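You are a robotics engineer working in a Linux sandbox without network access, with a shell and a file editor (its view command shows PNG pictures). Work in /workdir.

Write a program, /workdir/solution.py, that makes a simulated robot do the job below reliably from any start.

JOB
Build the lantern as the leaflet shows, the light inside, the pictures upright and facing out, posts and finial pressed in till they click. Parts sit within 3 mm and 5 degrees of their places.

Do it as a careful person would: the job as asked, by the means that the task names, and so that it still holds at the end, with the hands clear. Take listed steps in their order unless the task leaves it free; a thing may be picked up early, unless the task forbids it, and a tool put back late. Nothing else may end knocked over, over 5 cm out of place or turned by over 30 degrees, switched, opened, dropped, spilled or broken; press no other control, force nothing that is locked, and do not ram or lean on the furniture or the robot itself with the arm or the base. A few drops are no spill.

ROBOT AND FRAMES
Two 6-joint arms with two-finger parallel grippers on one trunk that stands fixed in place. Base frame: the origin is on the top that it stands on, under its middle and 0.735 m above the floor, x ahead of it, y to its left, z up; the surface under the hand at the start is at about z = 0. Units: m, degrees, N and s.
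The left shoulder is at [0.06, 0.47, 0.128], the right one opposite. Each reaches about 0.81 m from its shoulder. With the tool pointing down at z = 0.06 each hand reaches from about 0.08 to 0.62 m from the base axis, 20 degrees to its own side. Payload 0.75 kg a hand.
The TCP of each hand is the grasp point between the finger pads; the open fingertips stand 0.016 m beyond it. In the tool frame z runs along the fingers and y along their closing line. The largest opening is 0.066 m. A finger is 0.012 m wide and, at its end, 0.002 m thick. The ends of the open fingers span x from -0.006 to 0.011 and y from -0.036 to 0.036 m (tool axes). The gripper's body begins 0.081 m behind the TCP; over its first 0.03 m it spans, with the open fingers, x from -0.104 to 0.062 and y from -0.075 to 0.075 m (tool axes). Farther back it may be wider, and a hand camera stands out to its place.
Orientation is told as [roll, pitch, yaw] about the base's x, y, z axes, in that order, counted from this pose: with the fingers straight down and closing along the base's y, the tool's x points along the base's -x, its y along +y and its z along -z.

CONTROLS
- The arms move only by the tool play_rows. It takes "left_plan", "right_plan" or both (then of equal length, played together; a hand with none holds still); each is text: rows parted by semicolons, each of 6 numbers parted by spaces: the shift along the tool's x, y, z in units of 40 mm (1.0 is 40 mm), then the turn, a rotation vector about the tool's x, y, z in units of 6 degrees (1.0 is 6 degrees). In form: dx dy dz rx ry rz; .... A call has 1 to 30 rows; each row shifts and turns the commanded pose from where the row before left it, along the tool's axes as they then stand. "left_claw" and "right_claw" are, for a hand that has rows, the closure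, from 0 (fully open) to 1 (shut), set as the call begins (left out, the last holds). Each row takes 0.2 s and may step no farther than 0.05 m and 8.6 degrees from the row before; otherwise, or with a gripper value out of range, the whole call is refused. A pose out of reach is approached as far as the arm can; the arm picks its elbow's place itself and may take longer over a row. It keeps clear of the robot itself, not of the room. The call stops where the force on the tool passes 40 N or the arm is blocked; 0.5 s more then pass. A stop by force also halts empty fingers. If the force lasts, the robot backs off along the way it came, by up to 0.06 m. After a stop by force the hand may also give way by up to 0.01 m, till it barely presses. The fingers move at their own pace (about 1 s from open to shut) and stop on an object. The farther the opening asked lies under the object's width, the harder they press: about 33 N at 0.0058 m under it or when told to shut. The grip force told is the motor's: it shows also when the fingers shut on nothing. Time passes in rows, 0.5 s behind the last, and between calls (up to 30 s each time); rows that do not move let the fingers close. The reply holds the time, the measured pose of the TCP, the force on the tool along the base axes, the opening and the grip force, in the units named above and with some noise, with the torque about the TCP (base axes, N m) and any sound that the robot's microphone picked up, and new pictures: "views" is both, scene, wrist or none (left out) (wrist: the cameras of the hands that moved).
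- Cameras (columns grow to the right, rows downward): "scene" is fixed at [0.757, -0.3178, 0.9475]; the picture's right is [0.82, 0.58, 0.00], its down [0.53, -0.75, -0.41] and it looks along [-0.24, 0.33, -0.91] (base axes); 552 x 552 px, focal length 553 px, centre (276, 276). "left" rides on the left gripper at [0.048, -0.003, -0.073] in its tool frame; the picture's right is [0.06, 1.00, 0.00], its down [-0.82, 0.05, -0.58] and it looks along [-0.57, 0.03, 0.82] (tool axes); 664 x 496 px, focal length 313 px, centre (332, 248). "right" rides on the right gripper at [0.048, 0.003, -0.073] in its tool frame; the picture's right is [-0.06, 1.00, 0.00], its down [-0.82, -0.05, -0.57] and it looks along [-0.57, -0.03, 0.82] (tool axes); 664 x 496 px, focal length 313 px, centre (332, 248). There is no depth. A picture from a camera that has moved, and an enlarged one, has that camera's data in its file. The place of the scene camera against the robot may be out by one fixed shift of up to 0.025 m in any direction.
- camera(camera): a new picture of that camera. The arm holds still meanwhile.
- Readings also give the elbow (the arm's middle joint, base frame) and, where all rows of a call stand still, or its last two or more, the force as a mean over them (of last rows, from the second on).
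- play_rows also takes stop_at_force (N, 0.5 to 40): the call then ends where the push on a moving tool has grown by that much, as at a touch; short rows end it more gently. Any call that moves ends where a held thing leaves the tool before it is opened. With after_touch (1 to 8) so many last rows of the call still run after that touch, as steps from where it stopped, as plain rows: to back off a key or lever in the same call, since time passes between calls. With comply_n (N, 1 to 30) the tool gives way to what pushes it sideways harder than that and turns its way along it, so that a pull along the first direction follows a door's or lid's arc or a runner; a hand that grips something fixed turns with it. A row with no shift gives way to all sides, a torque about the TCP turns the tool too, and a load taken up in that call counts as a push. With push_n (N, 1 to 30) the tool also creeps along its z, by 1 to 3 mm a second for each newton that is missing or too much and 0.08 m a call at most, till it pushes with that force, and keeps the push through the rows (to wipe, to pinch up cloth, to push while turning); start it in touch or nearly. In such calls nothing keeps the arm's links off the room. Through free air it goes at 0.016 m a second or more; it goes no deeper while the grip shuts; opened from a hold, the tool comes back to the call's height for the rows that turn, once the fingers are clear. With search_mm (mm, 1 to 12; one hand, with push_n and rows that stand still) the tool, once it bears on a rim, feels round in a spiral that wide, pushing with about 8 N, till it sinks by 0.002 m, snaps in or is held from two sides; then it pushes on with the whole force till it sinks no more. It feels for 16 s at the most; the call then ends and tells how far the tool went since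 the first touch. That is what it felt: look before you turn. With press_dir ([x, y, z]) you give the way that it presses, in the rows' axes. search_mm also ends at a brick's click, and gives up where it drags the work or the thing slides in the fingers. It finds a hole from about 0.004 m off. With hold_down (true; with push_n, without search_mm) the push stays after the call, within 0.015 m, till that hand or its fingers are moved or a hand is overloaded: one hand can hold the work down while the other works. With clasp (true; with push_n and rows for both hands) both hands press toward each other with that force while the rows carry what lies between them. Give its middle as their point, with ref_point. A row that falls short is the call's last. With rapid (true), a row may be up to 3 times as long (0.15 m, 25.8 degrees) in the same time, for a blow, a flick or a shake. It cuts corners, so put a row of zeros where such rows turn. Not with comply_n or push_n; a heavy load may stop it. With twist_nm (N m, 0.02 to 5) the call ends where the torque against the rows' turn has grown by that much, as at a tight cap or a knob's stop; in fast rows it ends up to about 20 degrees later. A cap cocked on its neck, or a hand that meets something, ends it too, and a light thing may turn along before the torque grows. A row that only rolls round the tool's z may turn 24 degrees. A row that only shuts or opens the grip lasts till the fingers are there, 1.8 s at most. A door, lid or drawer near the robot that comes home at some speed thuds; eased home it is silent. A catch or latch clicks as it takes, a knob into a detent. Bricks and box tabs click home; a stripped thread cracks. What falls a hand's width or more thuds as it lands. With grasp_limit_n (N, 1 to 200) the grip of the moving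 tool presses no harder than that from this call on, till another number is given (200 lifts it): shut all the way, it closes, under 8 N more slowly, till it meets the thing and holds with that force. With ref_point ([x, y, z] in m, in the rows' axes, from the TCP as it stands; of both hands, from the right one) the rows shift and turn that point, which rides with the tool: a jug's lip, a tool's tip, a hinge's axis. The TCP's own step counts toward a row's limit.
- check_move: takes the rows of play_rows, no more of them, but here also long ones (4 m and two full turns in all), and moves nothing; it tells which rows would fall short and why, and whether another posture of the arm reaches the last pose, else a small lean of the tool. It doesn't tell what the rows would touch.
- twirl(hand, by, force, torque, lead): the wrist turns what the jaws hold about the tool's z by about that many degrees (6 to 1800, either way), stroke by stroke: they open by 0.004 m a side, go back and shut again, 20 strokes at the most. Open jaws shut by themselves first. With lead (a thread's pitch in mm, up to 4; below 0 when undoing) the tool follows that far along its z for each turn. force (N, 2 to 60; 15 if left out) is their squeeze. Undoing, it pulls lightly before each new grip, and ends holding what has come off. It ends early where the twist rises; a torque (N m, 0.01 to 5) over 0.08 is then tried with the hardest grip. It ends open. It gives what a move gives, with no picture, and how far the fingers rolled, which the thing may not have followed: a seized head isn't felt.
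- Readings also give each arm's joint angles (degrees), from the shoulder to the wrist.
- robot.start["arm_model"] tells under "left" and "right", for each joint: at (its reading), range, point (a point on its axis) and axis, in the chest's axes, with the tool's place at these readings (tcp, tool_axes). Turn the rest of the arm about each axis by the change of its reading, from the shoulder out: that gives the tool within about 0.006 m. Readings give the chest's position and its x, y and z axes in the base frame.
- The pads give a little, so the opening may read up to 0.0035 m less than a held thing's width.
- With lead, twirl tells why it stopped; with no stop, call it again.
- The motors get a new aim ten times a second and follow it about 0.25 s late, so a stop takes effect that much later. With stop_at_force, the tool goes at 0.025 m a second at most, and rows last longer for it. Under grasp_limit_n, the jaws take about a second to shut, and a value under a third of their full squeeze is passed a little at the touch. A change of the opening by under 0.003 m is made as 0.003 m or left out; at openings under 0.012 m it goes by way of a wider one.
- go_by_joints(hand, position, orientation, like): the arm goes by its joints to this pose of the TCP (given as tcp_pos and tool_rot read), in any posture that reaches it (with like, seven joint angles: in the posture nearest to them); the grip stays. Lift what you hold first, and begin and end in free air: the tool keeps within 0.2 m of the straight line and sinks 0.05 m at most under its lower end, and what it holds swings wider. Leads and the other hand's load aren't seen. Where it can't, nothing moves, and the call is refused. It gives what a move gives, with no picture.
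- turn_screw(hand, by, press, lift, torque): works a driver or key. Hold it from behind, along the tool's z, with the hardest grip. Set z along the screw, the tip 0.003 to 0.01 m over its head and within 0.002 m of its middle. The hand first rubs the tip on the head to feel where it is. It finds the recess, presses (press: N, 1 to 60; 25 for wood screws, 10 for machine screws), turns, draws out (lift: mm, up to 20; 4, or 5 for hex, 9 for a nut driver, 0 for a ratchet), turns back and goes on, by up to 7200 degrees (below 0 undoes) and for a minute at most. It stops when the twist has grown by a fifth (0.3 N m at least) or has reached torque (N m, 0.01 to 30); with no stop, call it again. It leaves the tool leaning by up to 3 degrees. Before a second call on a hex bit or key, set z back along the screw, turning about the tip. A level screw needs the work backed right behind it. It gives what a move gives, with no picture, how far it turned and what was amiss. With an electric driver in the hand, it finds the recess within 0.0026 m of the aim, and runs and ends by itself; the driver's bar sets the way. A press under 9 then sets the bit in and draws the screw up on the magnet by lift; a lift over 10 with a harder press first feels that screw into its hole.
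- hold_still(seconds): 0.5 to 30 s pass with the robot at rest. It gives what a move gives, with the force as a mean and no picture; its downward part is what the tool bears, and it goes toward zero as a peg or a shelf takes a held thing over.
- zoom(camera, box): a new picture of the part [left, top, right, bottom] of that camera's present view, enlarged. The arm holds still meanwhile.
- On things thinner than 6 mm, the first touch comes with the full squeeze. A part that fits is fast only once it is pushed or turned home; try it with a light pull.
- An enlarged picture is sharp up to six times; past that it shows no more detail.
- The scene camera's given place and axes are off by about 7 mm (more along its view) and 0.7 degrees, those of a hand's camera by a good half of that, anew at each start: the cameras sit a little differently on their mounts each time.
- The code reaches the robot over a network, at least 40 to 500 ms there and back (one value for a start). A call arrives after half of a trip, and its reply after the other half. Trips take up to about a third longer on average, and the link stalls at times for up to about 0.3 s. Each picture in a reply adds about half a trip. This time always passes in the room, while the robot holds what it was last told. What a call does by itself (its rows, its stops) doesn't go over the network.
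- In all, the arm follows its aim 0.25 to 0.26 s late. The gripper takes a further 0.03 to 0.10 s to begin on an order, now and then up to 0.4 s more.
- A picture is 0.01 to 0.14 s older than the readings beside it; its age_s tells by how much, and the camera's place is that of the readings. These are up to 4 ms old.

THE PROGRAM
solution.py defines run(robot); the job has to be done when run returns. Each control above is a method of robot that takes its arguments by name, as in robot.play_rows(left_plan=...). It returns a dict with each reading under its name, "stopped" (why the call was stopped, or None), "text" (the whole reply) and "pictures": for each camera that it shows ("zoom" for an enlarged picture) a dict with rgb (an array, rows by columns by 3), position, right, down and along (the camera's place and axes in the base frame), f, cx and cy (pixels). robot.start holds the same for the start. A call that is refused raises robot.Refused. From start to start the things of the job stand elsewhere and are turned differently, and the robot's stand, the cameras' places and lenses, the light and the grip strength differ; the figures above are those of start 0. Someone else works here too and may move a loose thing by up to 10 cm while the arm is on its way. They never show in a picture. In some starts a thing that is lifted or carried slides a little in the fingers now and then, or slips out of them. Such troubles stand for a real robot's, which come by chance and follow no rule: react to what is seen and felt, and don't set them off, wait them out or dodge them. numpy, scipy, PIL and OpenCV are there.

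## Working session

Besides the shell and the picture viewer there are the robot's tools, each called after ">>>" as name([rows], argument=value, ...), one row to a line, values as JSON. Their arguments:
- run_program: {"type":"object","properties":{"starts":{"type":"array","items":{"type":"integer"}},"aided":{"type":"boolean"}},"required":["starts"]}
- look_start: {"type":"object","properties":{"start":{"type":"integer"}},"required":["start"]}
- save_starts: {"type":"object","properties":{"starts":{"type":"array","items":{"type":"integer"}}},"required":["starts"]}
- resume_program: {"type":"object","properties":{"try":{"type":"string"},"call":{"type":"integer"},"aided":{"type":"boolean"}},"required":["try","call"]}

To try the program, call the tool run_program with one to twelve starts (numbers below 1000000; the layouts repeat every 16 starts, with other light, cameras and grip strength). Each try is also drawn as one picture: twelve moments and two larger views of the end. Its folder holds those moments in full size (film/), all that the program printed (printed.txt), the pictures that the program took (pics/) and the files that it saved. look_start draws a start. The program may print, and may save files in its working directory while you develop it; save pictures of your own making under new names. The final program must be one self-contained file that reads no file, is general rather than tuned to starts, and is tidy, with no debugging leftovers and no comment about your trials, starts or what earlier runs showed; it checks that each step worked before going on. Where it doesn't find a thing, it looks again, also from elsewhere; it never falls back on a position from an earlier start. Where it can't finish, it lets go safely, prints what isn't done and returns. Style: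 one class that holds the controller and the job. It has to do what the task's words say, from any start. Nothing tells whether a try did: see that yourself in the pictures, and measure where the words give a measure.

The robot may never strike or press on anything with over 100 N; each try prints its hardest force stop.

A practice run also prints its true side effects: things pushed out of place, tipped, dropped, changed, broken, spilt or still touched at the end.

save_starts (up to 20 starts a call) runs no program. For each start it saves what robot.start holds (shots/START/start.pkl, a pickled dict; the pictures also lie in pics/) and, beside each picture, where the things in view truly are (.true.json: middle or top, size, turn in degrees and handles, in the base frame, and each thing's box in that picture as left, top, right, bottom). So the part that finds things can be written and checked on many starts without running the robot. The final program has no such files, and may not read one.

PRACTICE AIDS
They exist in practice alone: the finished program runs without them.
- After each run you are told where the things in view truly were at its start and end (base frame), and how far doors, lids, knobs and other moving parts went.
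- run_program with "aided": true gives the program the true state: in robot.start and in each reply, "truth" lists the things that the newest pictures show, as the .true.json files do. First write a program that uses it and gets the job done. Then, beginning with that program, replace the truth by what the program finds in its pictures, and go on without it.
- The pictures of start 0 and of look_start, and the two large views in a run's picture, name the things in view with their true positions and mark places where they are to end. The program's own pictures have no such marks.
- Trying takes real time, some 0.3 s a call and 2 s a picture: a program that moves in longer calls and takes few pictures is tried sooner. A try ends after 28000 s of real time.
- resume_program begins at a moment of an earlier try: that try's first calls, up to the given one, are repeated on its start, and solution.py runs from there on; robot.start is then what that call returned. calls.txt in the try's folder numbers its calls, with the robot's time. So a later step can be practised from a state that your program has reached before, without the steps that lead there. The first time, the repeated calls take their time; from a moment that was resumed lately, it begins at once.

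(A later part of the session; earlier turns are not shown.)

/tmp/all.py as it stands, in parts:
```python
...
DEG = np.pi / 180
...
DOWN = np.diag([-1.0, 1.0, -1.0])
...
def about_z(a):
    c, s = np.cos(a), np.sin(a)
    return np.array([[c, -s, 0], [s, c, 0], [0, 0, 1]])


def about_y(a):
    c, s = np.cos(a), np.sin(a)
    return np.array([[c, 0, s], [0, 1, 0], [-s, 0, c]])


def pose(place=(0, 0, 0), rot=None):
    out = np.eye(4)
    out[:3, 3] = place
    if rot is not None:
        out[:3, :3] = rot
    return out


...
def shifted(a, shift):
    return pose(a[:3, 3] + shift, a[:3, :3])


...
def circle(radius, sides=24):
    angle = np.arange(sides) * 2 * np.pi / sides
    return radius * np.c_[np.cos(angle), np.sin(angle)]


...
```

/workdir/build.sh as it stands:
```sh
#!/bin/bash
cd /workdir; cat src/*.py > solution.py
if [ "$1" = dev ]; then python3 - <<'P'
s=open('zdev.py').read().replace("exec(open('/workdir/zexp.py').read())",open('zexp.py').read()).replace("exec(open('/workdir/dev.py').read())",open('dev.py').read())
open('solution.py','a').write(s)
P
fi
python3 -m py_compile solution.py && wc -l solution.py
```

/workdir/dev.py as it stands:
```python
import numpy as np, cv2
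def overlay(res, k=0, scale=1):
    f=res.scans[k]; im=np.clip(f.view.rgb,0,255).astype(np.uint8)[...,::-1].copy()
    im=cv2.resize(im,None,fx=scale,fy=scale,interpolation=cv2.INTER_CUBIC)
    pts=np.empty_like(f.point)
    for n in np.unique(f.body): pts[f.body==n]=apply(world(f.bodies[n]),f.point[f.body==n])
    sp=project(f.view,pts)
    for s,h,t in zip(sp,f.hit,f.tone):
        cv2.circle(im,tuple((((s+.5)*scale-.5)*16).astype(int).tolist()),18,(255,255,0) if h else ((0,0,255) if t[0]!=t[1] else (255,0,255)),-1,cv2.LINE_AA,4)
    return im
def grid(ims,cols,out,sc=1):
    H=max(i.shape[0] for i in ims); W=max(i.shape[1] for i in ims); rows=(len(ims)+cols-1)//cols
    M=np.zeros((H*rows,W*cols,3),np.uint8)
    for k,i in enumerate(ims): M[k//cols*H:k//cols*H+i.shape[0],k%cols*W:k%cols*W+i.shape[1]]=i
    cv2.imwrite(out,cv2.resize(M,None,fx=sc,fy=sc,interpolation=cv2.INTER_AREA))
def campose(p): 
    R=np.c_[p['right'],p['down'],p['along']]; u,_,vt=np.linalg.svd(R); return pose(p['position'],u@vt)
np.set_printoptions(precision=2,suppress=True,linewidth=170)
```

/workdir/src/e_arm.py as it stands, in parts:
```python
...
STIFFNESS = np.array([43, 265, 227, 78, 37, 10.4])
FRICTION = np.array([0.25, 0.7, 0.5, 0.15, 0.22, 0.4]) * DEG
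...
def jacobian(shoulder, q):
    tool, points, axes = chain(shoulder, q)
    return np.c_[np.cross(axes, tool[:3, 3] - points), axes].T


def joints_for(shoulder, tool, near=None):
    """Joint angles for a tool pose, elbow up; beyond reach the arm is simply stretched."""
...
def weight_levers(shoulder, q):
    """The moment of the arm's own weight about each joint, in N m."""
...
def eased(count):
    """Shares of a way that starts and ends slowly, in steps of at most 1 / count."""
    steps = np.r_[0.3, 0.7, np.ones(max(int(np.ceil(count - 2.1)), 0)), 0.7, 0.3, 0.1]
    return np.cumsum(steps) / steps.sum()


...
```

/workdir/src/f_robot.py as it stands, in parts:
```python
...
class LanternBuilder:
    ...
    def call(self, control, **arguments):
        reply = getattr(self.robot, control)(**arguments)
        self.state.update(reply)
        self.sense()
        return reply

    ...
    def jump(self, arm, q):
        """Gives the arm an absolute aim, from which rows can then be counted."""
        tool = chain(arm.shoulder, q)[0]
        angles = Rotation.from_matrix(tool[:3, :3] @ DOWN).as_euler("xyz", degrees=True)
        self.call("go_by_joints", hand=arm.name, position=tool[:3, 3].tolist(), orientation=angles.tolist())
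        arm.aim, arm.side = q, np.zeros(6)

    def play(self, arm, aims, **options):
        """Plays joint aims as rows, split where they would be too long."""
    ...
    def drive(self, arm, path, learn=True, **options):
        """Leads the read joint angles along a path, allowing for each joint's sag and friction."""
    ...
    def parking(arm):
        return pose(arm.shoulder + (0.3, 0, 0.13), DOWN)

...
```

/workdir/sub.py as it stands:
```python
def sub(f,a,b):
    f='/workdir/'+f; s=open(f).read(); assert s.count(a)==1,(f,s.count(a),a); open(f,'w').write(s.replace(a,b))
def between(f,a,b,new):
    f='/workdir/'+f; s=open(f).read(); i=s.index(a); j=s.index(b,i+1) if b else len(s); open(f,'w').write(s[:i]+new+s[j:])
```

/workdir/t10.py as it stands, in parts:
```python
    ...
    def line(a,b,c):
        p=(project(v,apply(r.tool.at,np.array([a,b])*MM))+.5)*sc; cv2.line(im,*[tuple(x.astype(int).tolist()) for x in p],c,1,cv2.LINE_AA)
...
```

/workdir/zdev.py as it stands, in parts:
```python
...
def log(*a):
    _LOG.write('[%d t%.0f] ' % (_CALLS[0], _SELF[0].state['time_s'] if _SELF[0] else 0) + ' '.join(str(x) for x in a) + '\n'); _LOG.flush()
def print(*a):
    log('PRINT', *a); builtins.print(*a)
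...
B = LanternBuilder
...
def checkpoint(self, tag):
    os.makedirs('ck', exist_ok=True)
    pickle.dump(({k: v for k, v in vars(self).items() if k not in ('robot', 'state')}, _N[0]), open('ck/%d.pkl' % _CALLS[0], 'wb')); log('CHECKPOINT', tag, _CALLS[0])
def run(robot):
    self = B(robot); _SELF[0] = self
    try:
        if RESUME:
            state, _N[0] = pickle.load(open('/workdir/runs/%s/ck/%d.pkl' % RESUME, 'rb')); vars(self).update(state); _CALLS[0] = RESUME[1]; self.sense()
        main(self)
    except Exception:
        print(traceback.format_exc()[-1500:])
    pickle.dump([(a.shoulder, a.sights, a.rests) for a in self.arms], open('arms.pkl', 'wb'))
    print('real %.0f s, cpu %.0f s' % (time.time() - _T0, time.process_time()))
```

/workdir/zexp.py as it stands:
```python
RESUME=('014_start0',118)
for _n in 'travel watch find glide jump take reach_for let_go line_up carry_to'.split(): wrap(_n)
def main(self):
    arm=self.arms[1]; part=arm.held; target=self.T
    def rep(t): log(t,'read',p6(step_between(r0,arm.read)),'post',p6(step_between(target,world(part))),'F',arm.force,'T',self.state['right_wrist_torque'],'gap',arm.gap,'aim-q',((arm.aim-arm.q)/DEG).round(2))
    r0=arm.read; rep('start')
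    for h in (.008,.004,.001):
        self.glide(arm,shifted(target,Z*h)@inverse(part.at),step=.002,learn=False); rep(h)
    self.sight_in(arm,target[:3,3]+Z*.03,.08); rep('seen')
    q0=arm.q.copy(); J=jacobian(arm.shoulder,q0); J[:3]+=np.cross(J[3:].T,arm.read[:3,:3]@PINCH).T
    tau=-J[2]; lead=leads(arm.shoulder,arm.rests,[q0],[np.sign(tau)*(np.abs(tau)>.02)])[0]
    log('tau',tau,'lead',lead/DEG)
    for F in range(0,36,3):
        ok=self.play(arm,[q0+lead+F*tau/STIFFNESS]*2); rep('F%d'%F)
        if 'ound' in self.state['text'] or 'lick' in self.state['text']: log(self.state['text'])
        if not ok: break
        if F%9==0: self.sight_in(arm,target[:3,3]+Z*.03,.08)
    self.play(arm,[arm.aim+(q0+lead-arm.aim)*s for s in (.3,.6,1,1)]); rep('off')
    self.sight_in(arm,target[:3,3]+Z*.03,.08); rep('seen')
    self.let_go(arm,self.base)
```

```bash
cd /workdir && python3 - <<'E'
from sub import *
sub('zdev.py',"""    self = B(robot); _SELF[0] = self
    try:
        if RESUME:
""","""    self = B.__new__(B) if RESUME else B(robot); _SELF[0] = self
    try:
        if RESUME:
            self.robot = robot; self.state = dict(robot.start); log('resumed', list(robot.start))
""")
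sub('zdev.py',"vars(self).update(state); _CALLS[0]","vars(self).update(state); self.state.update(robot.start); _CALLS[0]")
sub('zdev.py',"""{k: v for k, v in vars(self).items() if k not in ('robot', 'state')}""","""{**{k: v for k, v in vars(self).items() if k != 'robot'}, 'state': {k: v for k, v in self.state.items() if k != 'pictures'}}""")
sub('zdev.py',"_SELF[0].state['time_s'] if","_SELF[0].state.get('time_s', 0) if")
E
sed -i "s/^def main(self):/def main(self):/" zexp.py; tail -3 runs/014_start0/calls.txt | cut -c1-200; ./build.sh dev
```

```text
116 170.8 s play_rows
117 172.0 s play_rows
118 173.3 s play_rows
1589 solution.py
```

>>> resume_program(try="014_start0", call=118)

```text
start 0: the program ran to its end; ended at 212 s after 36 calls; force stops 0; side effects: none; picture: runs/016_start0/film.png
truly, at the start (base frame, m): light puck middle [0.58, -0.067, 0.028], turned 23.0 degrees; picture panel middle [0.557, 0.058, 0.051], turned 90.0 degrees; picture panel middle [0.557, 0.16, 0.051], turned 90.0 degrees; picture panel middle [0.472, 0.058, 0.051], turned 90.0 degrees; picture panel middle [0.472, 0.16, 0.051], turned 90.0 degrees; lantern roof middle [0.389, -0.36, 0.03], turned -33.0 degrees; corner post middle [0.555, -0.195, 0.061], turned 90.0 degrees; corner post middle [0.555, -0.265, 0.061], turned 90.0 degrees; corner post middle [0.477, -0.195, 0.061], turned 90.0 degrees; corner post middle [0.477, -0.265, 0.061], turned 90.0 degrees; finial middle [0.479, 0.244, 0.012], turned 75.0 degrees; leaflet middle [0.2, -0.1, 0.133], turned 90.0 degrees; lantern base middle [0.47, -0.07, 0.02], turned 90.0 degrees; lantern kit board middle [0.47, -0.07, 0.013], turned 90.0 degrees
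truly, at the end (base frame, m): light puck middle [0.466, -0.072, 0.036], turned 73.0 degrees; picture panel middle [0.557, 0.058, 0.051], turned 90.0 degrees; picture panel middle [0.557, 0.16, 0.051], turned 90.0 degrees; picture panel middle [0.472, 0.058, 0.051], turned 90.0 degrees; picture panel middle [0.472, 0.16, 0.051], turned 90.0 degrees; lantern roof middle [0.389, -0.36, 0.03], turned -33.0 degrees; corner post middle [0.555, -0.195, 0.061], turned 90.0 degrees; corner post middle [0.555, -0.265, 0.061], turned 90.0 degrees; corner post middle [0.503, -0.034, 0.068], turned 90.0 degrees; corner post middle [0.477, -0.265, 0.061], turned 90.0 degrees; finial middle [0.514, 0.265, 0.009], turned -145.0 degrees; lantern base middle [0.466, -0.073, 0.02], turned 91.0 degrees; lantern kit board middle [0.47, -0.07, 0.013], turned 90.0 degrees; leaflet middle [0.2, -0.1, 0.133], turned 90.0 degrees
real 101 s, cpu 4 s
```

```bash
cd /workdir && cut -c1-260 runs/016_start0/log.txt
```

```text
[0 t173] resumed ['stopped', 'text', 'time_s', 'left_tcp_pos', 'left_tool_rot', 'left_contact_force', 'left_wrist_torque', 'left_finger_gap', 'left_finger_force', 'left_joint angles', 'left_elbow', 'right_tcp_pos', 'right_tool_rot', 'right_contact_force', 'rig
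[118 t173] start read (0.0 0.0 0.0 | 0.0 0.0 0.0) post (-1.0 -0.4 12.9 | -0.4 1.6 0.9) F [-7.3 -4.2 -0.3] T [-0.11, -0.18, 0.05] gap 0.015 aim-q [-0.11 -1.    0.02  0.53 -0.52  0.01]
[118 t173] > glide right [508.6 -42.4 109.9 | z -0.00 0.64 -0.77 y 1.00 -0.00 -0.00] step=0.002 learn=False
[119 t176]   drive right 6 rows; miss deg [-0.09 -0.12  0.45  0.4  -0.07 -0.28] mm [-0.8 -0.7 -0.9] q [ 33.  40.  60.  40.  60. 112.] F [15.  10.2  0.3]
[119 t176] < glide True
[119 t176] 0.008 read (-1.9 -1.0 -5.8 | 0.5 -1.4 -1.0) post (-1.2 -0.4 7.2 | 0.2 0.3 0.0) F [15.  10.2  0.3] T [-0.05, 0.07, 0.0] gap 0.015 aim-q [ 0.41 -2.1   0.02  0.11 -0.36 -0.34]
[119 t176] > glide right [508.6 -42.4 105.9 | z -0.00 0.64 -0.77 y 1.00 -0.00 -0.00] step=0.002 learn=False
[120 t177]   drive right 5 rows; miss deg [ 0.03 -0.26  0.09  0.2   0.05 -0.27] mm [-0.8  0.5  2.6] q [ 33.  40.  61.  40.  59. 112.] F [-1.1 -1.6  3.5]
[120 t177] < glide True
[120 t177] 0.004 read (-1.8 0.1 -6.4 | 0.6 -1.8 -0.8) post (-0.6 0.8 6.6 | 0.2 -0.2 0.2) F [-1.1 -1.6  3.5] T [-0.26, 0.19, 0.04] gap 0.015 aim-q [ 0.29 -0.44 -0.07  0.11 -0.48 -0.35]
[120 t177] > glide right [508.6 -42.4 102.9 | z -0.00 0.64 -0.77 y 1.00 -0.00 -0.00] step=0.002 learn=False
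[121 t180]   drive right 6 rows; miss deg [ 0.02 -0.39  0.67  0.07  0.07 -0.15] mm [-2.4 -1.  -0.1] q [ 33.  40.  61.  40.  59. 111.] F [-3.8 -1.8  3.7]
[121 t180] < glide True
[121 t180] 0.001 read (-3.4 -1.4 -12.1 | 0.2 -1.4 -0.9) post (-2.7 -1.2 0.9 | -0.1 0.2 0.2) F [-3.8 -1.8  3.7] T [-0.08, 0.05, 0.09] gap 0.015 aim-q [-0.32 -0.47  0.04  0.25 -0.5  -0.46]
[124 t180] measure #22 right:0.89/273 left:0.64/558 scene:0.79/150
[124 t180]      left moved (0.1 0.7 -0.6 | 0.0 -0.2 -0.1) sd (0.2 0.1 0.1 | 0.0 0.0 0.0)
[124 t180]      right moved (0.2 0.2 -0.3 | 0.2 -0.0 0.0) sd (0.1 0.1 0.1 | 0.1 0.0 0.1)
[124 t180]      post moved (-0.0 0.0 0.0 | -0.1 -0.1 0.1) sd (0.3 0.3 0.2 | 0.4 0.2 0.4) sup 0.82/121 [506.1 -33.4 29.5 | z 0.00 0.00 1.00 y 0.00 1.00 -0.00]
[124 t180] seen read (-3.4 -1.4 -12.1 | 0.2 -1.4 -0.9) post (-2.5 -0.8 0.5 | -0.0 0.2 0.0) F [-3.8 -1.8  3.7] T [-0.08, 0.05, 0.09] gap 0.015 aim-q [-0.32 -0.47  0.04  0.25 -0.5  -0.46]
[124 t180] tau [-0.    0.61  0.37 -0.12  0.05  0.  ] lead [ 0.01 -0.63  0.35  0.29 -0.09 -0.29]
[125 t183] F0 read (-3.2 -1.2 -12.1 | 0.3 -1.4 -1.0) post (-2.4 -0.5 0.6 | 0.1 0.3 -0.1) F [10.6  6.5  5.3] T [-0.1, 0.05, 0.11] gap 0.015 aim-q [ 0.02 -0.65  0.33  0.17 -0.   -0.34]
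[128 t183] measure #23 right:0.85/275 left:0.63/552 scene:0.79/148
[128 t183]      left moved (-0.1 0.1 -0.1 | -0.0 -0.1 -0.1) sd (0.1 0.1 0.1 | 0.0 0.0 0.0)
[128 t183]      right moved (-0.2 -0.1 -0.1 | 0.1 -0.0 0.0) sd (0.1 0.1 0.1 | 0.1 0.0 0.1)
[128 t183]      post moved (-0.0 -0.1 -0.1 | 0.1 -0.0 0.0) sd (0.3 0.3 0.2 | 0.3 0.2 0.4) sup 0.85/118 [506.0 -33.1 29.5 | z 0.01 -0.00 1.00 y 0.01 1.00 0.00]
[129 t186] F3 read (-3.3 -1.6 -12.3 | 0.6 -1.2 -0.9) post (-3.0 -0.6 0.4 | 0.4 0.6 0.0) F [-1.3 -0.8  5.7] T [0.26, -0.23, -0.12] gap 0.015 aim-q [ 0.17 -0.27  0.46 -0.62  0.14  0.08]
[130 t187] F6 read (-3.3 -1.8 -12.4 | 0.5 -1.2 -0.9) post (-3.0 -0.9 0.3 | 0.2 0.5 0.1) F [ 3.5  2.2 10.6] T [0.01, -0.04, -0.01] gap 0.015 aim-q [ 0.16  0.15  0.74 -0.74  0.34  0.06]
[131 t188] F9 read (-3.4 -1.9 -12.5 | 0.5 -1.2 -0.9) post (-3.1 -1.0 0.2 | 0.3 0.6 0.0) F [ 9.1  6.1 12.4] T [0.06, -0.16, 0.08] gap 0.015 aim-q [ 0.17  0.55  0.99 -1.03  0.54  0.03]
[134 t188] measure #24 right:0.88/271 left:0.62/557 scene:0.81/145
[134 t188]      left moved (-0.1 0.1 -0.1 | -0.0 -0.1 -0.0) sd (0.1 0.1 0.1 | 0.0 0.0 0.0)
[134 t188]      right moved (-0.1 -0.1 0.1 | 0.1 -0.1 0.0) sd (0.1 0.1 0.1 | 0.1 0.0 0.1)
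[134 t188]      post moved (0.1 0.1 0.0 | -0.0 0.1 -0.0) sd (0.3 0.3 0.2 | 0.4 0.2 0.4) sup 0.87/116 [505.5 -33.5 29.4 | z 0.01 -0.01 1.00 y 0.00 1.00 0.01]
[135 t192] F12 read (-3.7 -2.1 -12.7 | 0.5 -1.0 -0.9) post (-3.6 -1.1 0.2 | 0.4 0.6 0.1) F [-3.1 -1.8 12.1] T [0.5, -0.46, -0.15] gap 0.015 aim-q [ 0.2   0.94  1.26 -1.37  0.64  0.04]
[136 t193] F15 read (-3.9 -2.1 -12.8 | 0.5 -1.0 -0.9) post (-3.8 -1.1 0.1 | 0.4 0.6 0.1) F [ 5.   3.2 17.9] T [0.38, -0.18, -0.09] gap 0.015 aim-q [ 0.19  1.37  1.46 -1.64  0.89  0.07]
[137 t194] F18 read (-4.0 -2.1 -12.9 | 0.5 -1.0 -0.9) post (-3.9 -1.1 0.0 | 0.4 0.6 0.1) F [ 2.4 -0.8 18.8] T [0.48, -0.46, -0.09] gap 0.015 aim-q [ 0.18  1.78  1.7  -1.91  1.14  0.09]
[140 t194] measure #25 right:0.84/269 left:0.61/553 scene:0.78/150
[140 t194]      left moved (-0.1 -0.0 -0.1 | -0.1 -0.1 -0.0) sd (0.1 0.1 0.1 | 0.0 0.0 0.0)
[140 t194]      right moved (-0.1 -0.2 0.1 | 0.1 -0.0 0.0) sd (0.1 0.1 0.1 | 0.1 0.0 0.1)
[140 t194]      post moved (0.1 0.2 0.1 | -0.1 0.1 -0.2) sd (0.2 0.3 0.2 | 0.3 0.2 0.4) sup 0.82/120 [504.8 -33.6 29.2 | z 0.01 -0.01 1.00 y 0.00 1.00 0.01]
[141 t197] CALL play_rows None {'heard': 'snap'} []
[141 t197] F21 read (-4.6 -2.4 -13.7 | 0.4 -0.9 -0.6) post (-4.6 -1.5 -0.6 | 0.4 0.6 0.4) F [ 9.7  7.5 23.2] T [-0.03, -0.21, -0.09] gap 0.015 aim-q [ 0.21  2.09  2.03 -2.19  1.08  0.22]
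[142 t198] F24 read (-4.7 -2.5 -13.8 | 0.4 -0.9 -0.7) post (-4.7 -1.6 -0.7 | 0.4 0.6 0.3) F [ 1.5  2.5 22.5] T [0.4, -0.47, -0.26] gap 0.015 aim-q [ 0.2   2.56  2.16 -2.45  1.42  0.18]
[143 t200] F27 read (-4.9 -2.5 -13.9 | 0.4 -0.8 -0.7) post (-5.0 -1.6 -0.8 | 0.4 0.7 0.4) F [17.9 13.4 30.5] T [-0.09, -0.28, 0.02] gap 0.015 aim-q [ 0.21  2.93  2.48 -2.75  1.53  0.21]
[146 t200] measure #26 right:0.82/273 left:0.57/547 scene:0.75/155
[146 t200]      left moved (-0.0 -0.1 -0.0 | -0.1 -0.0 0.0) sd (0.1 0.1 0.1 | 0.0 0.0 0.0)
[146 t200]      right moved (-0.2 0.0 0.1 | -0.0 -0.1 -0.0) sd (0.1 0.1 0.1 | 0.1 0.0 0.1)
[146 t200]      post moved (0.2 0.6 -0.0 | -0.3 0.1 -0.4) sd (0.2 0.3 0.2 | 0.3 0.2 0.4) sup 0.82/118 [504.1 -34.0 28.4 | z 0.00 -0.01 1.00 y -0.00 1.00 0.01]
[147 t203] F30 read (-5.7 -2.4 -14.2 | 0.4 -0.6 -0.6) post (-5.5 -1.3 -1.0 | 0.5 0.3 0.5) F [ 8.7  9.2 30.2] T [0.18, -0.62, -0.32] gap 0.015 aim-q [ 0.18  3.37  2.62 -3.1   1.72  0.22]
[148 t204] F33 read (-5.9 -2.6 -14.3 | 0.5 -0.6 -0.6) post (-5.8 -1.5 -1.1 | 0.5 0.4 0.5) F [ 2.1  2.2 30.5] T [0.43, -0.66, -0.23] gap 0.015 aim-q [ 0.21  3.76  2.9  -3.41  1.83  0.28]
[149 t206] off read (-5.8 -2.6 -13.4 | 0.2 -0.6 -0.6) post (-5.5 -1.8 -0.2 | 0.3 0.3 0.5) F [-3.1 -3.8  3.3] T [-0.03, 0.12, 0.26] gap 0.015 aim-q [ 0.15 -0.58 -0.03 -0.22 -0.64 -0.11]
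[152 t206] measure #27 right:0.77/275 left:0.56/546 scene:0.74/155
[152 t206]      left moved (-0.1 -0.1 -0.0 | -0.1 0.0 0.0) sd (0.1 0.1 0.1 | 0.0 0.0 0.0)
[152 t206]      right moved (0.0 0.2 -0.2 | -0.0 -0.0 -0.0) sd (0.1 0.1 0.1 | 0.1 0.0 0.1)
[152 t206]      post moved (-0.2 0.3 -0.2 | -0.2 -0.3 -0.1) sd (0.2 0.2 0.2 | 0.3 0.2 0.4) sup 0.85/117 [503.5 -34.5 28.5 | z 0.00 -0.00 1.00 y -0.00 1.00 0.00]
[152 t206] seen read (-5.8 -2.6 -13.4 | 0.2 -0.6 -0.6) post (-5.1 -2.0 -0.5 | 0.0 0.0 0.4) F [-3.1 -3.8  3.3] T [-0.03, 0.12, 0.26] gap 0.015 aim-q [ 0.15 -0.58 -0.03 -0.22 -0.64 -0.11]
[152 t206] > let_go right base
[153 t209] CALL play_rows None {'left_mean force': [0.05, -0.21, -0.01], 'right_mean force': [-9.11, -5.5, 0.47]} []
[153 t209]   claw right 28.0 -> 28.0 0.0
[153 t209] > glide right [504.0 -70.5 128.8 | z -0.03 0.64 -0.77 y 1.00 0.01 -0.03]
[154 t212]   drive right 7 rows; miss deg [-0.09 -0.07  0.37  0.14  0.09  0.1 ] mm [-0.9 -1.1 -1.4] q [ 31.  36.  64.  40.  63. 111.] F [14.5  9.5 -1.7]
[154 t212] < glide True
[154 t212] PRINT real 101 s, cpu 4 s
```

```bash
cd /workdir
cat > zexp.py <<'E'
RESUME=None
def main(self):
    D=[]; rng=np.random.default_rng(1)
    for arm in self.arms:
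        self.jump(arm, joints_for(arm.shoulder, shifted(arm.read, Z * 0.015)))
        self.drive(arm, arm.q + np.outer(eased(12), joints_for(arm.shoulder, self.parking(arm)) - arm.q))
    arm=self.arms[1]
    def rec(tag): D.append((tag,self.state['time_s'],arm.aim.copy(),arm.q.copy(),np.r_[arm.force,self.state['right_wrist_torque']],np.array(self.state['right_joint angles'])))
    for P,(b,t) in (((.5,-.1,.2),(50,45)),((.5,-.25,.17),(90,30))):
        q0=joints_for(arm.shoulder,pose(P,about_z(b*DEG)@about_y(-t*DEG)@DOWN))
        self.play(arm,arm.q+np.outer(eased(15),q0-arm.q)); rec('go')
        for k in range(50):
            self.play(arm,[q0+rng.uniform(-1.6,1.6,6)*DEG]*(1 if k<25 else 2)); rec('step')
            if k%10==9: self.call('hold_still',seconds=2); rec('wait')
        for s in (1,-1):
            self.play(arm,[q0-s*2*DEG]*2); rec('pre')
            for k in range(16): self.play(arm,[q0-s*2*DEG+s*(k+1)*.25*DEG]); rec('ramp')
        for k in range(12):
            c=q0+rng.uniform(-1.,1.,6)*DEG
            self.play(arm,[c+(-1)**i*a*FRICTION*np.array([1,1,-1,1,1,1]) for i,a in enumerate(np.linspace(2.2,0,12))]); rec('dither')
    pickle.dump((arm.shoulder,D),open('D.pkl','wb'))
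E
./build.sh dev
```

```text
1590 solution.py
```

>>> run_program(starts=[0,5])

```text
start 0: the program ran to its end; ended at 316 s after 208 calls; force stops 0; side effects: none; picture: runs/017_start0/film.png
truly, at the start (base frame, m): light puck middle [0.58, -0.067, 0.028], turned 23.0 degrees; picture panel middle [0.557, 0.058, 0.051], turned 90.0 degrees; picture panel middle [0.557, 0.16, 0.051], turned 90.0 degrees; picture panel middle [0.472, 0.058, 0.051], turned 90.0 degrees; picture panel middle [0.472, 0.16, 0.051], turned 90.0 degrees; lantern roof middle [0.389, -0.36, 0.03], turned -33.0 degrees; corner post middle [0.555, -0.195, 0.061], turned 90.0 degrees; corner post middle [0.555, -0.265, 0.061], turned 90.0 degrees; corner post middle [0.477, -0.195, 0.061], turned 90.0 degrees; corner post middle [0.477, -0.265, 0.061], turned 90.0 degrees; finial middle [0.479, 0.244, 0.012], turned 75.0 degrees; leaflet middle [0.2, -0.1, 0.133], turned 90.0 degrees; lantern base middle [0.47, -0.07, 0.02], turned 90.0 degrees; lantern kit board middle [0.47, -0.07, 0.013], turned 90.0 degrees
truly, at the end (base frame, m): light puck middle [0.58, -0.067, 0.028], turned 23.0 degrees; picture panel middle [0.557, 0.058, 0.051], turned 90.0 degrees; picture panel middle [0.557, 0.16, 0.051], turned 90.0 degrees; picture panel middle [0.472, 0.058, 0.051], turned 90.0 degrees; picture panel middle [0.472, 0.16, 0.051], turned 90.0 degrees; lantern roof middle [0.389, -0.36, 0.03], turned -33.0 degrees; corner post middle [0.555, -0.195, 0.061], turned 90.0 degrees; corner post middle [0.555, -0.265, 0.061], turned 90.0 degrees; corner post middle [0.477, -0.195, 0.061], turned 90.0 degrees; corner post middle [0.477, -0.265, 0.061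], turned 90.0 degrees; finial middle [0.479, 0.244, 0.012], turned 75.0 degrees; lantern base middle [0.47, -0.07, 0.02], turned 90.0 degrees; lantern kit board middle [0.47, -0.07, 0.013], turned 90.0 degrees; leaflet middle [0.2, -0.1, 0.133], turned 90.0 degrees
real 229 s, cpu 1 s

start 5: the program ran to its end; ended at 262 s after 208 calls; force stops 0; side effects: none; picture: runs/017_start5/film.png
truly, at the start (base frame, m): light puck middle [0.333, -0.216, 0.028], turned -173.0 degrees; picture panel middle [0.557, 0.008, 0.051], turned 90.0 degrees; picture panel middle [0.557, 0.11, 0.051], turned 90.0 degrees; picture panel middle [0.472, 0.008, 0.051], turned 90.0 degrees; picture panel middle [0.472, 0.11, 0.051], turned 90.0 degrees; lantern roof middle [0.38, -0.315, 0.03], turned 90.0 degrees; corner post middle [0.555, -0.245, 0.061], turned 90.0 degrees; corner post middle [0.555, -0.315, 0.061], turned 90.0 degrees; corner post middle [0.477, -0.245, 0.061], turned 90.0 degrees; corner post middle [0.477, -0.315, 0.061], turned 90.0 degrees; finial middle [0.322, 0.038, 0.02], turned 127.0 degrees; leaflet middle [0.174, -0.099, 0.133], turned 89.0 degrees; lantern base middle [0.47, -0.12, 0.02], turned 90.0 degrees; lantern kit board middle [0.47, -0.12, 0.013], turned 90.0 degrees
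truly, at the end (base frame, m): light puck middle [0.333, -0.216, 0.028], turned -173.0 degrees; picture panel middle [0.557, 0.008, 0.051], turned 90.0 degrees; picture panel middle [0.557, 0.11, 0.051], turned 90.0 degrees; picture panel middle [0.472, 0.008, 0.051], turned 90.0 degrees; picture panel middle [0.472, 0.11, 0.051], turned 90.0 degrees; lantern roof middle [0.38, -0.315, 0.03], turned 90.0 degrees; corner post middle [0.555, -0.245, 0.061], turned 90.0 degrees; corner post middle [0.555, -0.315, 0.061], turned 90.0 degrees; corner post middle [0.477, -0.245, 0.061], turned 90.0 degrees; corner post middle [0.477, -0.315, 0.061], turned 90.0 degrees; finial middle [0.322, 0.038, 0.02], turned 127.0 degrees; lantern base middle [0.47, -0.12, 0.02], turned 90.0 degrees; lantern kit board middle [0.47, -0.12, 0.013], turned 90.0 degrees; leaflet middle [0.174, -0.099, 0.133], turned 89.0 degrees
real 194 s, cpu 1 s
```

```bash
cd /workdir && cat > t11.py <<'E'
exec(open('off.py').read())
ims=[]
for r in ('017_start0','017_start5'):
    sh,D=pickle.load(open('runs/%s/D.pkl'%r,'rb'))
    tag=np.array([d[0] for d in D]); t=np.array([d[1] for d in D]); A=np.array([d[2] for d in D]); Q=np.array([d[3] for d in D]); W=np.array([d[4] for d in D]); JA=np.array([d[5] for d in D])[:,[0,1,3,4,5,6]]
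    tau=np.array([jacobian(sh,q).T@w for q,w in zip(Q,W)])
    print(r,'dt',np.median(np.diff(t)[tag[1:]=='step']),'q-JA sd',np.std(Q/DEG-JA,axis=0),np.mean(Q/DEG-JA,axis=0))
    half=len(D)//2
    for sl in (slice(1,half),slice(half+1,None)):
        e=(A-Q)[sl]; dq=np.diff(Q,axis=0,prepend=Q[:1])[sl]; tg=tag[sl]; ta=tau[sl]
        for j in range(6):
            k,c=np.polyfit(e[:,j],-ta[:,j],1); res=np.std(-ta[:,j]/k-c/k-e[:,j])/DEG
            st=tg=='step'; up=st&(dq[:,j]>.15*DEG); dn=st&(dq[:,j]<-.15*DEG)
            ru=(tg=='ramp')&(dq[:,j]>.1*DEG); rd=(tg=='ramp')&(dq[:,j]<-.1*DEG); di=tg=='dither'
            f=lambda m:'%.2f+-%.2f'%(e[m,j].mean()/DEG,e[m,j].std()/DEG)
            print(j,'K %.0f zero %.2f res %.2f (model sag %.2f)'%(k,-c/k/DEG,res,-weight_levers(sh,Q[sl][0])[j]/STIFFNESS[j]/DEG),'up',f(up),'dn',f(dn),'ramp',f(ru),f(rd),'dither',f(di),'wait',(dq[tg=='wait',j]/DEG).round(2))
            im=np.full((260,260,3),255,np.uint8); cv2.line(im,(130,0),(130,260),(200,)*3); cv2.line(im,(0,130),(260,130),(200,)*3)
            for a,b,g in zip(dq[:,j],e[:,j],tg): cv2.circle(im,(int(130+a/DEG*40),int(130-(b-np.mean(e[:,j]))/DEG*90)),2,dict(step=(0,0,0),ramp=(0,0,255),dither=(0,160,0),wait=(255,0,0)).get(g,(200,200,0)),-1)
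            ims.append(im)
        print()
grid(ims,6,'v/a.png')
E
python3 t11.py
```

```text
017_start0 dt 1.1999999999999886 q-JA sd [0.03 0.04 0.06 0.07 0.07 0.07] [-0.01 -0.15  0.18  0.05 -0.05  0.01]
0 K 70 zero -0.04 res 0.37 (model sag -0.00) up 0.15+-0.17 dn -0.12+-0.13 ramp 0.15+-0.09 -0.23+-0.06 dither -0.00+-0.09 wait [-0.   -0.01 -0.   -0.01 -0.06]
1 K 135 zero -0.88 res 0.43 (model sag -1.46) up -0.40+-0.13 dn -1.79+-0.17 ramp -0.46+-0.06 -1.88+-0.09 dither -1.10+-0.12 wait [-0.03 -0.05 -0.08  0.04  0.06]
2 K 205 zero -0.60 res 0.33 (model sag -0.97) up -0.30+-0.23 dn -1.13+-0.33 ramp -0.15+-0.13 -1.00+-0.16 dither -0.66+-0.18 wait [-0.09 -0.02 -0.08  0.19  0.02]
3 K 5 zero -0.21 res 2.14 (model sag 0.08) up 0.16+-0.31 dn -0.13+-0.34 ramp 0.19+-0.20 0.25+-0.30 dither 0.19+-0.16 wait [-0.29 -0.12  0.18  0.22  0.19]
4 K 81 zero -0.15 res 0.68 (model sag -0.69) up -0.02+-0.23 dn -0.32+-0.25 ramp -0.10+-0.17 -0.14+-0.12 dither -0.24+-0.17 wait [ 0.49  0.05 -0.    0.04  0.07]
5 K 5 zero -0.01 res 1.11 (model sag -0.01) up 0.30+-0.33 dn -0.12+-0.39 ramp -0.17+-0.23 -0.10+-0.26 dither -0.00+-0.18 wait [ 0.05  0.18 -0.19 -0.29 -0.21]

0 K 54 zero -0.06 res 0.65 (model sag -0.00) up 0.29+-0.17 dn -0.08+-0.16 ramp 0.30+-0.07 -0.25+-0.06 dither -0.06+-0.09 wait [-0.04 -0.02 -0.06  0.03 -0.01]
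1 K 103 zero -0.87 res 0.52 (model sag -1.43) up -0.59+-0.57 dn -1.73+-0.14 ramp -0.30+-0.13 -1.79+-0.14 dither -1.20+-0.16 wait [-0.02 -0.08 -0.13 -0.05 -0.11]
2 K 200 zero -0.37 res 0.38 (model sag -0.88) up -0.02+-0.34 dn -0.81+-0.25 ramp -0.11+-0.27 -0.46+-0.31 dither -0.31+-0.17 wait [-0.05  0.03  0.04 -0.08  0.11]
3 K 10 zero -0.11 res 1.85 (model sag 0.26) up 0.48+-0.16 dn 0.15+-0.11 ramp 0.44+-0.12 0.26+-0.07 dither 0.35+-0.04 wait [-0.02  0.18  0.06 -0.03 -0.02]
4 K 16 zero -1.05 res 4.09 (model sag -0.09) up -0.19+-0.25 dn -0.42+-0.18 ramp -0.30+-0.28 -0.36+-0.22 dither -0.16+-0.15 wait [-0.02 -0.08 -0.05  0.05 -0.09]
5 K 18 zero -0.01 res 0.23 (model sag -0.01) up 0.34+-0.21 dn -0.31+-0.16 ramp 0.28+-0.09 -0.28+-0.13 dither -0.05+-0.11 wait [ 0.    0.13 -0.12  0.01 -0.  ]

017_start5 dt 0.9500000000000028 q-JA sd [0.04 0.04 0.06 0.07 0.06 0.07] [-0.01 -0.15  0.19  0.04 -0.05  0.01]
0 K 48 zero 0.01 res 0.54 (model sag -0.00) up 0.21+-0.11 dn -0.16+-0.14 ramp 0.29+-0.09 -0.36+-0.07 dither -0.03+-0.06 wait [-0.   -0.06  0.03  0.02  0.03]
1 K 135 zero -0.84 res 0.43 (model sag -1.46) up -0.33+-0.17 dn -1.73+-0.16 ramp -0.32+-0.06 -1.83+-0.07 dither -1.09+-0.18 wait [-0.1  -0.1  -0.03  0.02  0.05]
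2 K 234 zero -0.60 res 0.32 (model sag -0.97) up -0.21+-0.21 dn -1.09+-0.27 ramp -0.29+-0.16 -0.87+-0.16 dither -0.65+-0.15 wait [ 0.11 -0.06 -0.23  0.18  0.01]
3 K 6 zero 0.11 res 1.50 (model sag 0.08) up 0.20+-0.21 dn 0.07+-0.26 ramp 0.07+-0.26 0.33+-0.18 dither 0.17+-0.31 wait [-0.04  0.18 -0.05  0.08  0.02]
4 K 124 zero -0.28 res 0.46 (model sag -0.69) up -0.11+-0.19 dn -0.51+-0.21 ramp -0.07+-0.24 -0.31+-0.17 dither -0.32+-0.16 wait [-0.02  0.1   0.05  0.03  0.05]
5 K 8 zero 0.01 res 0.53 (model sag -0.01) up 0.09+-0.31 dn -0.01+-0.35 ramp -0.06+-0.37 -0.04+-0.36 dither -0.03+-0.29 wait [-0.04 -0.23  0.03 -0.08  0.13]

0 K 54 zero -0.03 res 0.71 (model sag -0.00) up 0.25+-0.12 dn -0.24+-0.10 ramp 0.33+-0.08 -0.25+-0.09 dither -0.05+-0.09 wait [-0.05 -0.03 -0.02 -0.01  0.  ]
1 K 95 zero -0.69 res 0.63 (model sag -1.43) up -0.40+-0.49 dn -1.68+-0.13 ramp -0.36+-0.09 -1.73+-0.07 dither -1.15+-0.20 wait [-0.03 -0.07 -0.16 -0.12 -0.21]
2 K 182 zero -0.50 res 0.44 (model sag -0.88) up -0.19+-0.29 dn -1.00+-0.32 ramp -0.02+-0.20 -0.65+-0.29 dither -0.50+-0.13 wait [ 0.03 -0.03 -0.07  0.04  0.03]
3 K 10 zero -0.30 res 1.79 (model sag 0.26) up 0.55+-0.15 dn 0.20+-0.15 ramp 0.42+-0.09 0.21+-0.07 dither 0.33+-0.04 wait [-0.02  0.17 -0.09  0.06  0.11]
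4 K 40 zero -0.33 res 1.76 (model sag -0.08) up -0.05+-0.20 dn -0.30+-0.22 ramp -0.29+-0.15 -0.35+-0.15 dither -0.12+-0.17 wait [-0.13 -0.02 -0.13 -0.09 -0.23]
5 K 19 zero -0.04 res 0.19 (model sag -0.01) up 0.29+-0.20 dn -0.31+-0.15 ramp 0.21+-0.10 -0.30+-0.10 dither 0.02+-0.12 wait [-0.12 -0.03  0.02 -0.08 -0.04]
```

View /workdir/v/a.png

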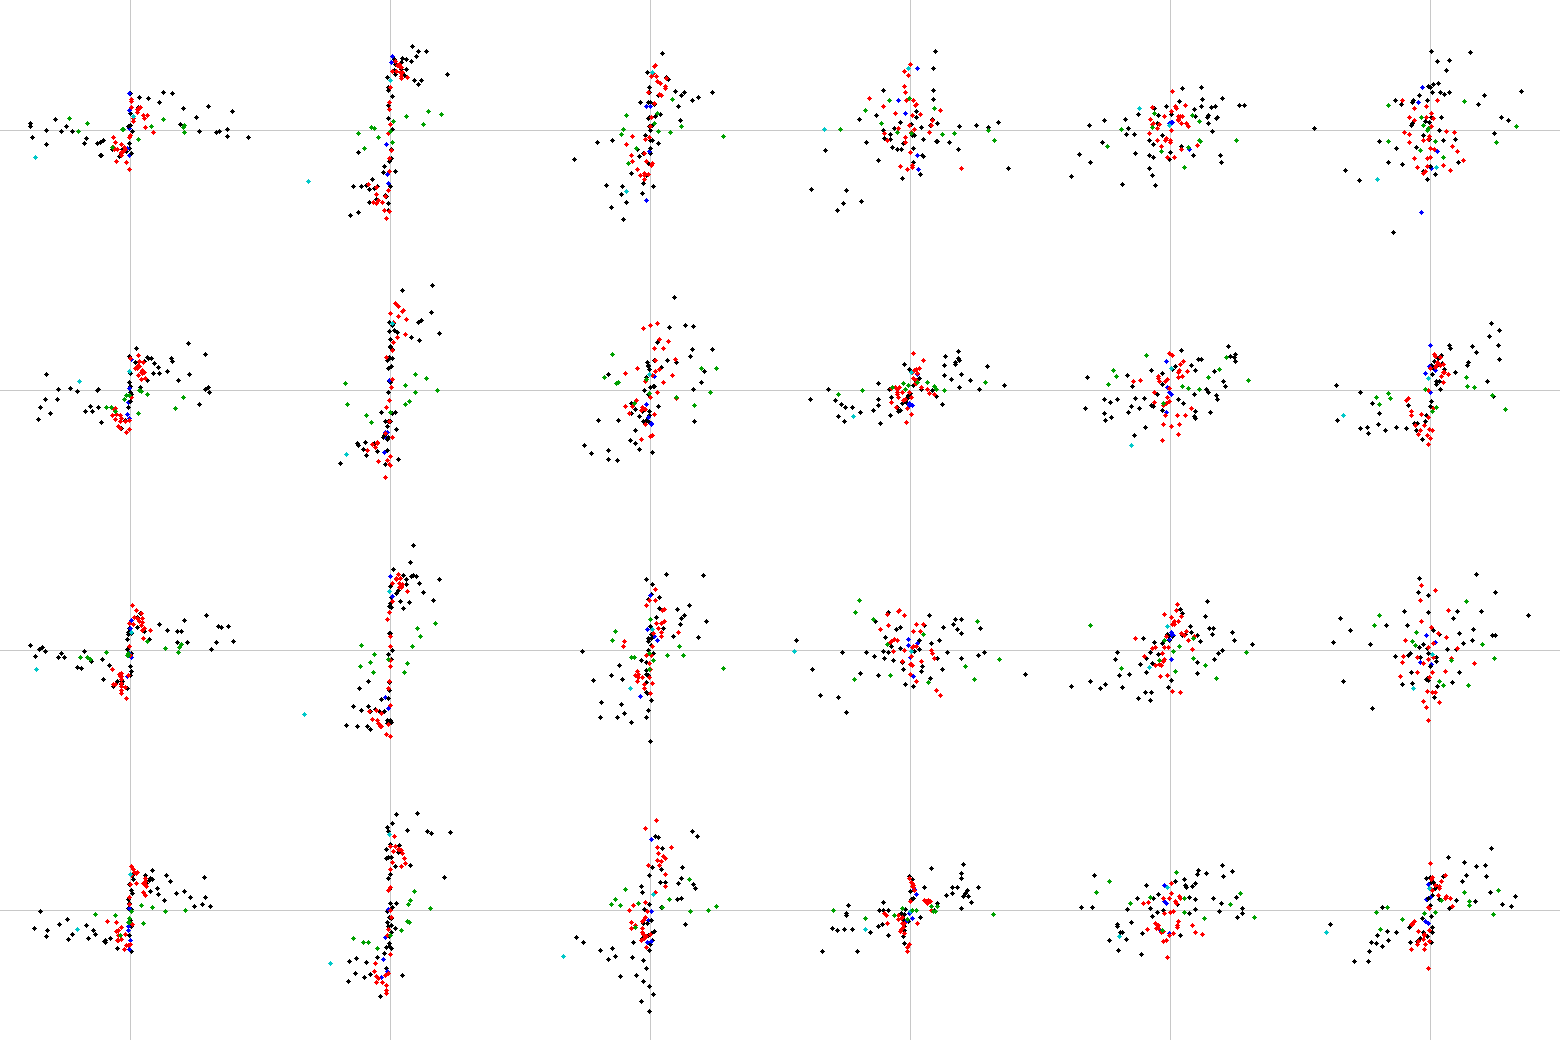

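```bash
cd /workdir && cat > t12.py <<'E'
exec(open('off.py').read())
sh,D=pickle.load(open('runs/017_start5/D.pkl','rb'))
tag=np.array([d[0] for d in D]); t=np.array([d[1] for d in D]); A=np.array([d[2] for d in D]); Q=np.array([d[3] for d in D]); W=np.array([d[4] for d in D]); JA=np.array([d[5] for d in D])[:,[0,1,3,4,5,6]]
tau=np.array([jacobian(sh,q).T@w for q,w in zip(Q,W)])
print(Q[0]/DEG)
for k in list(range(8,14))+list(range(56,92)): print(tag[k],'e',(A[k]-Q[k])/DEG,'dq',(Q[k]-Q[k-1])/DEG,'tau',-tau[k])
E
python3 t12.py
```

```text
[ 36.46  16.76  85.63  15.86  36.28 -22.42]
step e [ 0.32 -1.42 -0.48  0.12 -0.18  0.22] dq [ 1.37 -0.02  0.6   0.93 -0.4  -0.57] tau [0.89 0.07 3.4  0.09 2.05 0.11]
step e [-0.14 -0.23 -0.9   0.52 -0.74 -0.05] dq [-0.97  0.6  -0.08  0.48 -0.46  0.43] tau [-0.17 -0.03 -2.26  0.27 -1.53  0.15]
step e [-0.04 -1.69 -0.37  0.22 -0.17 -0.43] dq [ 0.05 -0.91  0.02  0.54  1.62 -0.68] tau [ 0.65 -0.59  2.47 -0.19  1.85 -0.15]
wait e [-0.04 -1.58 -0.48  0.26 -0.15 -0.39] dq [-0.   -0.1   0.11 -0.04 -0.02 -0.04] tau [ 0.16 -1.01  2.28 -0.28  1.72 -0.14]
step e [ 0.24 -1.61 -1.2   0.   -0.24 -0.13] dq [-0.01 -0.22  0.04 -0.19 -0.04 -0.87] tau [ 0.05 -2.79 -2.05  0.03 -0.6  -0.15]
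step e [ 0.11 -0.32 -0.64  0.41 -0.7   0.56] dq [-0.06  0.74 -0.04  0.37 -1.73 -0.04] tau [-0.52  1.06 -0.86  0.16 -0.97  0.2 ]
pre e [-0.22 -1.78 -1.05  0.13 -0.46 -0.49] dq [-2.34 -2.13 -0.49 -2.89 -0.52 -0.42] tau [-0.26 -3.2  -2.38 -0.1  -0.71 -0.18]
ramp e [ 0.04 -1.49 -0.79  0.52 -0.12 -0.3 ] dq [-0.01 -0.04 -0.02 -0.14 -0.09  0.06] tau [ 0.28 -1.01  1.31  0.    0.96  0.02]
ramp e [ 0.29 -1.24 -0.6   0.43  0.09 -0.02] dq [-0.    0.01  0.06  0.35  0.04 -0.03] tau [ 0.28 -0.03  2.5   0.02  1.62  0.09]
ramp e [ 0.31 -1.02 -0.44  0.14  0.17  0.2 ] dq [0.23 0.02 0.1  0.54 0.16 0.03] tau [0.57 0.65 2.58 0.04 1.35 0.09]
ramp e [ 0.49 -0.72 -0.49 -0.36  0.24  0.67] dq [ 0.07 -0.05  0.29  0.76  0.18 -0.22] tau [ 0.56  0.97  2.43 -0.02  1.36  0.03]
ramp e [ 0.22 -0.52 -0.14  0.41 -0.12 -0.2 ] dq [ 0.52  0.05 -0.1  -0.53  0.61  1.11] tau [0.66 1.01 1.49 0.04 0.78 0.03]
ramp e [ 0.36 -0.32 -0.2   0.05  0.02  0.26] dq [ 0.11  0.05  0.3   0.61  0.11 -0.21] tau [-0.13  2.17  1.98 -0.14  0.81 -0.02]
ramp e [ 0.3  -0.36 -0.31  0.02 -0.11  0.09] dq [0.31 0.29 0.37 0.29 0.37 0.42] tau [ 0.26  2.02  1.61 -0.    0.57  0.03]
ramp e [ 0.26 -0.27 -0.34  0.18  0.04  0.14] dq [0.29 0.16 0.28 0.08 0.1  0.2 ] tau [0.73 1.7  1.11 0.15 0.44 0.07]
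ramp e [ 0.21 -0.33 -0.08  0.35 -0.17 -0.15] dq [ 0.31  0.31 -0.01  0.09  0.46  0.53] tau [-0.04  2.13  1.63 -0.11  0.59 -0.01]
ramp e [ 0.12 -0.32 -0.18  0.34  0.01 -0.29] dq [0.34 0.23 0.36 0.25 0.07 0.39] tau [0.5  2.14 1.66 0.01 0.62 0.01]
ramp e [ 0.28 -0.37 -0.08  0.42  0.05 -0.14] dq [0.09 0.3  0.14 0.17 0.21 0.09] tau [0.41 1.92 1.46 0.18 0.55 0.19]
ramp e [ 0.35 -0.36  0.04  0.11 -0.27  0.02] dq [0.18 0.25 0.13 0.57 0.57 0.1 ] tau [ 0.12  2.36  2.13 -0.12  0.85  0.01]
ramp e [ 0.44 -0.27 -0.43 -0.31  0.13  0.49] dq [ 0.16  0.15  0.72  0.66 -0.15 -0.23] tau [-0.12  2.24  1.94 -0.17  0.63 -0.01]
ramp e [ 0.4  -0.27 -0.39 -0.21  0.1   0.61] dq [0.29 0.25 0.21 0.16 0.28 0.13] tau [0.11 1.71 1.48 0.01 0.61 0.07]
ramp e [ 0.35 -0.22 -0.43 -0.03 -0.06  0.39] dq [0.31 0.21 0.29 0.07 0.41 0.47] tau [0.36 1.74 1.71 0.07 0.68 0.12]
ramp e [ 0.23 -0.41 -0.33  0.17 -0.09 -0.04] dq [0.36 0.44 0.15 0.05 0.28 0.68] tau [ 0.29  1.69  1.12 -0.01  0.4   0.  ]
pre e [ 0.19 -0.41 -0.41  0.12 -0.01 -0.1 ] dq [ 0.05 -0.01  0.07  0.05 -0.07  0.06] tau [-0.39  1.86  1.13 -0.19  0.3  -0.03]
ramp e [-0.07 -0.65 -0.69 -0.13 -0.24 -0.35] dq [ 0.01 -0.01  0.03  0.   -0.03 -0.  ] tau [-0.45 -0.33 -1.58 -0.18 -0.98 -0.19]
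ramp e [-0.28 -0.9  -0.93  0.37 -0.31 -0.3 ] dq [-0.04  0.01 -0.01 -0.75 -0.18 -0.3 ] tau [-0.38 -0.55 -1.27 -0.06 -0.82 -0.05]
ramp e [-0.3  -1.18 -1.06  0.07 -0.4   0.05] dq [-0.23  0.02 -0.13  0.04 -0.15 -0.61] tau [-0.29 -2.28 -2.92  0.15 -1.35  0.01]
ramp e [-0.28 -1.41 -0.98  0.01 -0.45 -0.16] dq [-0.27 -0.02 -0.32 -0.19 -0.21 -0.04] tau [-0.46 -2.4  -3.07  0.02 -1.36 -0.11]
ramp e [-0.42 -1.68 -0.94  0.24 -0.25 -0.64] dq [-0.11  0.02 -0.3  -0.47 -0.45  0.23] tau [-0.08 -2.44 -1.49 -0.08 -0.45 -0.14]
ramp e [-0.23 -1.89 -0.87 -0.02 -0.37 -0.2 ] dq [-0.44 -0.04 -0.32  0.01 -0.13 -0.69] tau [-0.45 -3.28 -2.51  0.07 -0.7  -0.06]
ramp e [-0.27 -1.91 -0.94  0.13 -0.56 -0.14] dq [-0.2  -0.23 -0.18 -0.4  -0.07 -0.31] tau [-0.82 -3.43 -1.93 -0.01 -0.53  0.03]
ramp e [-0.3  -1.88 -0.9   0.26 -0.56 -0.53] dq [-0.22 -0.28 -0.29 -0.38 -0.24  0.14] tau [-1.42 -3.84 -2.78 -0.09 -0.97 -0.03]
ramp e [-0.33 -1.91 -1.02 -0.01 -0.45 -0.12] dq [-0.22 -0.22 -0.13  0.03 -0.37 -0.66] tau [-0.44 -2.95 -2.19 -0.13 -0.79 -0.19]
ramp e [-0.37 -1.84 -0.91  0.22 -0.43 -0.21] dq [-0.21 -0.32 -0.36 -0.49 -0.27 -0.16] tau [-0.24 -2.74 -1.36 -0.07 -0.32 -0.08]
ramp e [-0.41 -2.   -0.53  0.54 -0.73 -0.52] dq [-0.21 -0.08 -0.63 -0.57  0.06  0.06] tau [ 0.37 -3.07 -2.31  0.2  -0.6  -0.  ]
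ramp e [-0.45 -1.74 -0.69  0.57 -0.35 -0.62] dq [-0.21 -0.51 -0.09 -0.28 -0.64 -0.15] tau [ 0.19 -2.57 -0.29 -0.09  0.32 -0.14]
ramp e [-0.49 -1.77 -1.01  0.58 -0.24 -0.84] dq [-0.22 -0.22  0.07 -0.27 -0.35 -0.03] tau [-0.15 -2.62 -1.17 -0.14 -0.23 -0.18]
ramp e [-0.39 -2.02 -0.59  0.18 -0.75 -0.34] dq [-0.35  0.   -0.66  0.15  0.25 -0.74] tau [-1.14 -3.33 -2.45 -0.11 -0.75 -0.07]
ramp e [-0.54 -1.83 -0.85  0.25 -0.14 -0.52] dq [-0.1  -0.44  0.01 -0.32 -0.86 -0.07] tau [-0.31 -2.21 -0.49 -0.12  0.13 -0.09]
ramp e [-0.38 -1.73 -1.12  0.14 -0.24 -0.69] dq [-0.41 -0.35  0.02 -0.14 -0.15 -0.08] tau [-0.63 -3.05 -1.5  -0.16 -0.36 -0.13]
dither e [-0.04 -0.76 -0.83  0.46 -0.29 -0.15] dq [1.21 1.14 1.83 1.68 1.9  1.61] tau [ 0.07 -1.43 -3.13  0.25 -1.5   0.04]
dither e [ 0.06 -1.31 -0.29  0.49 -0.51 -0.41] dq [ 1.28  0.36  0.02 -0.92  0.14  0.23] tau [ 0.1  -0.73 -0.13  0.11  0.16  0.08]
```

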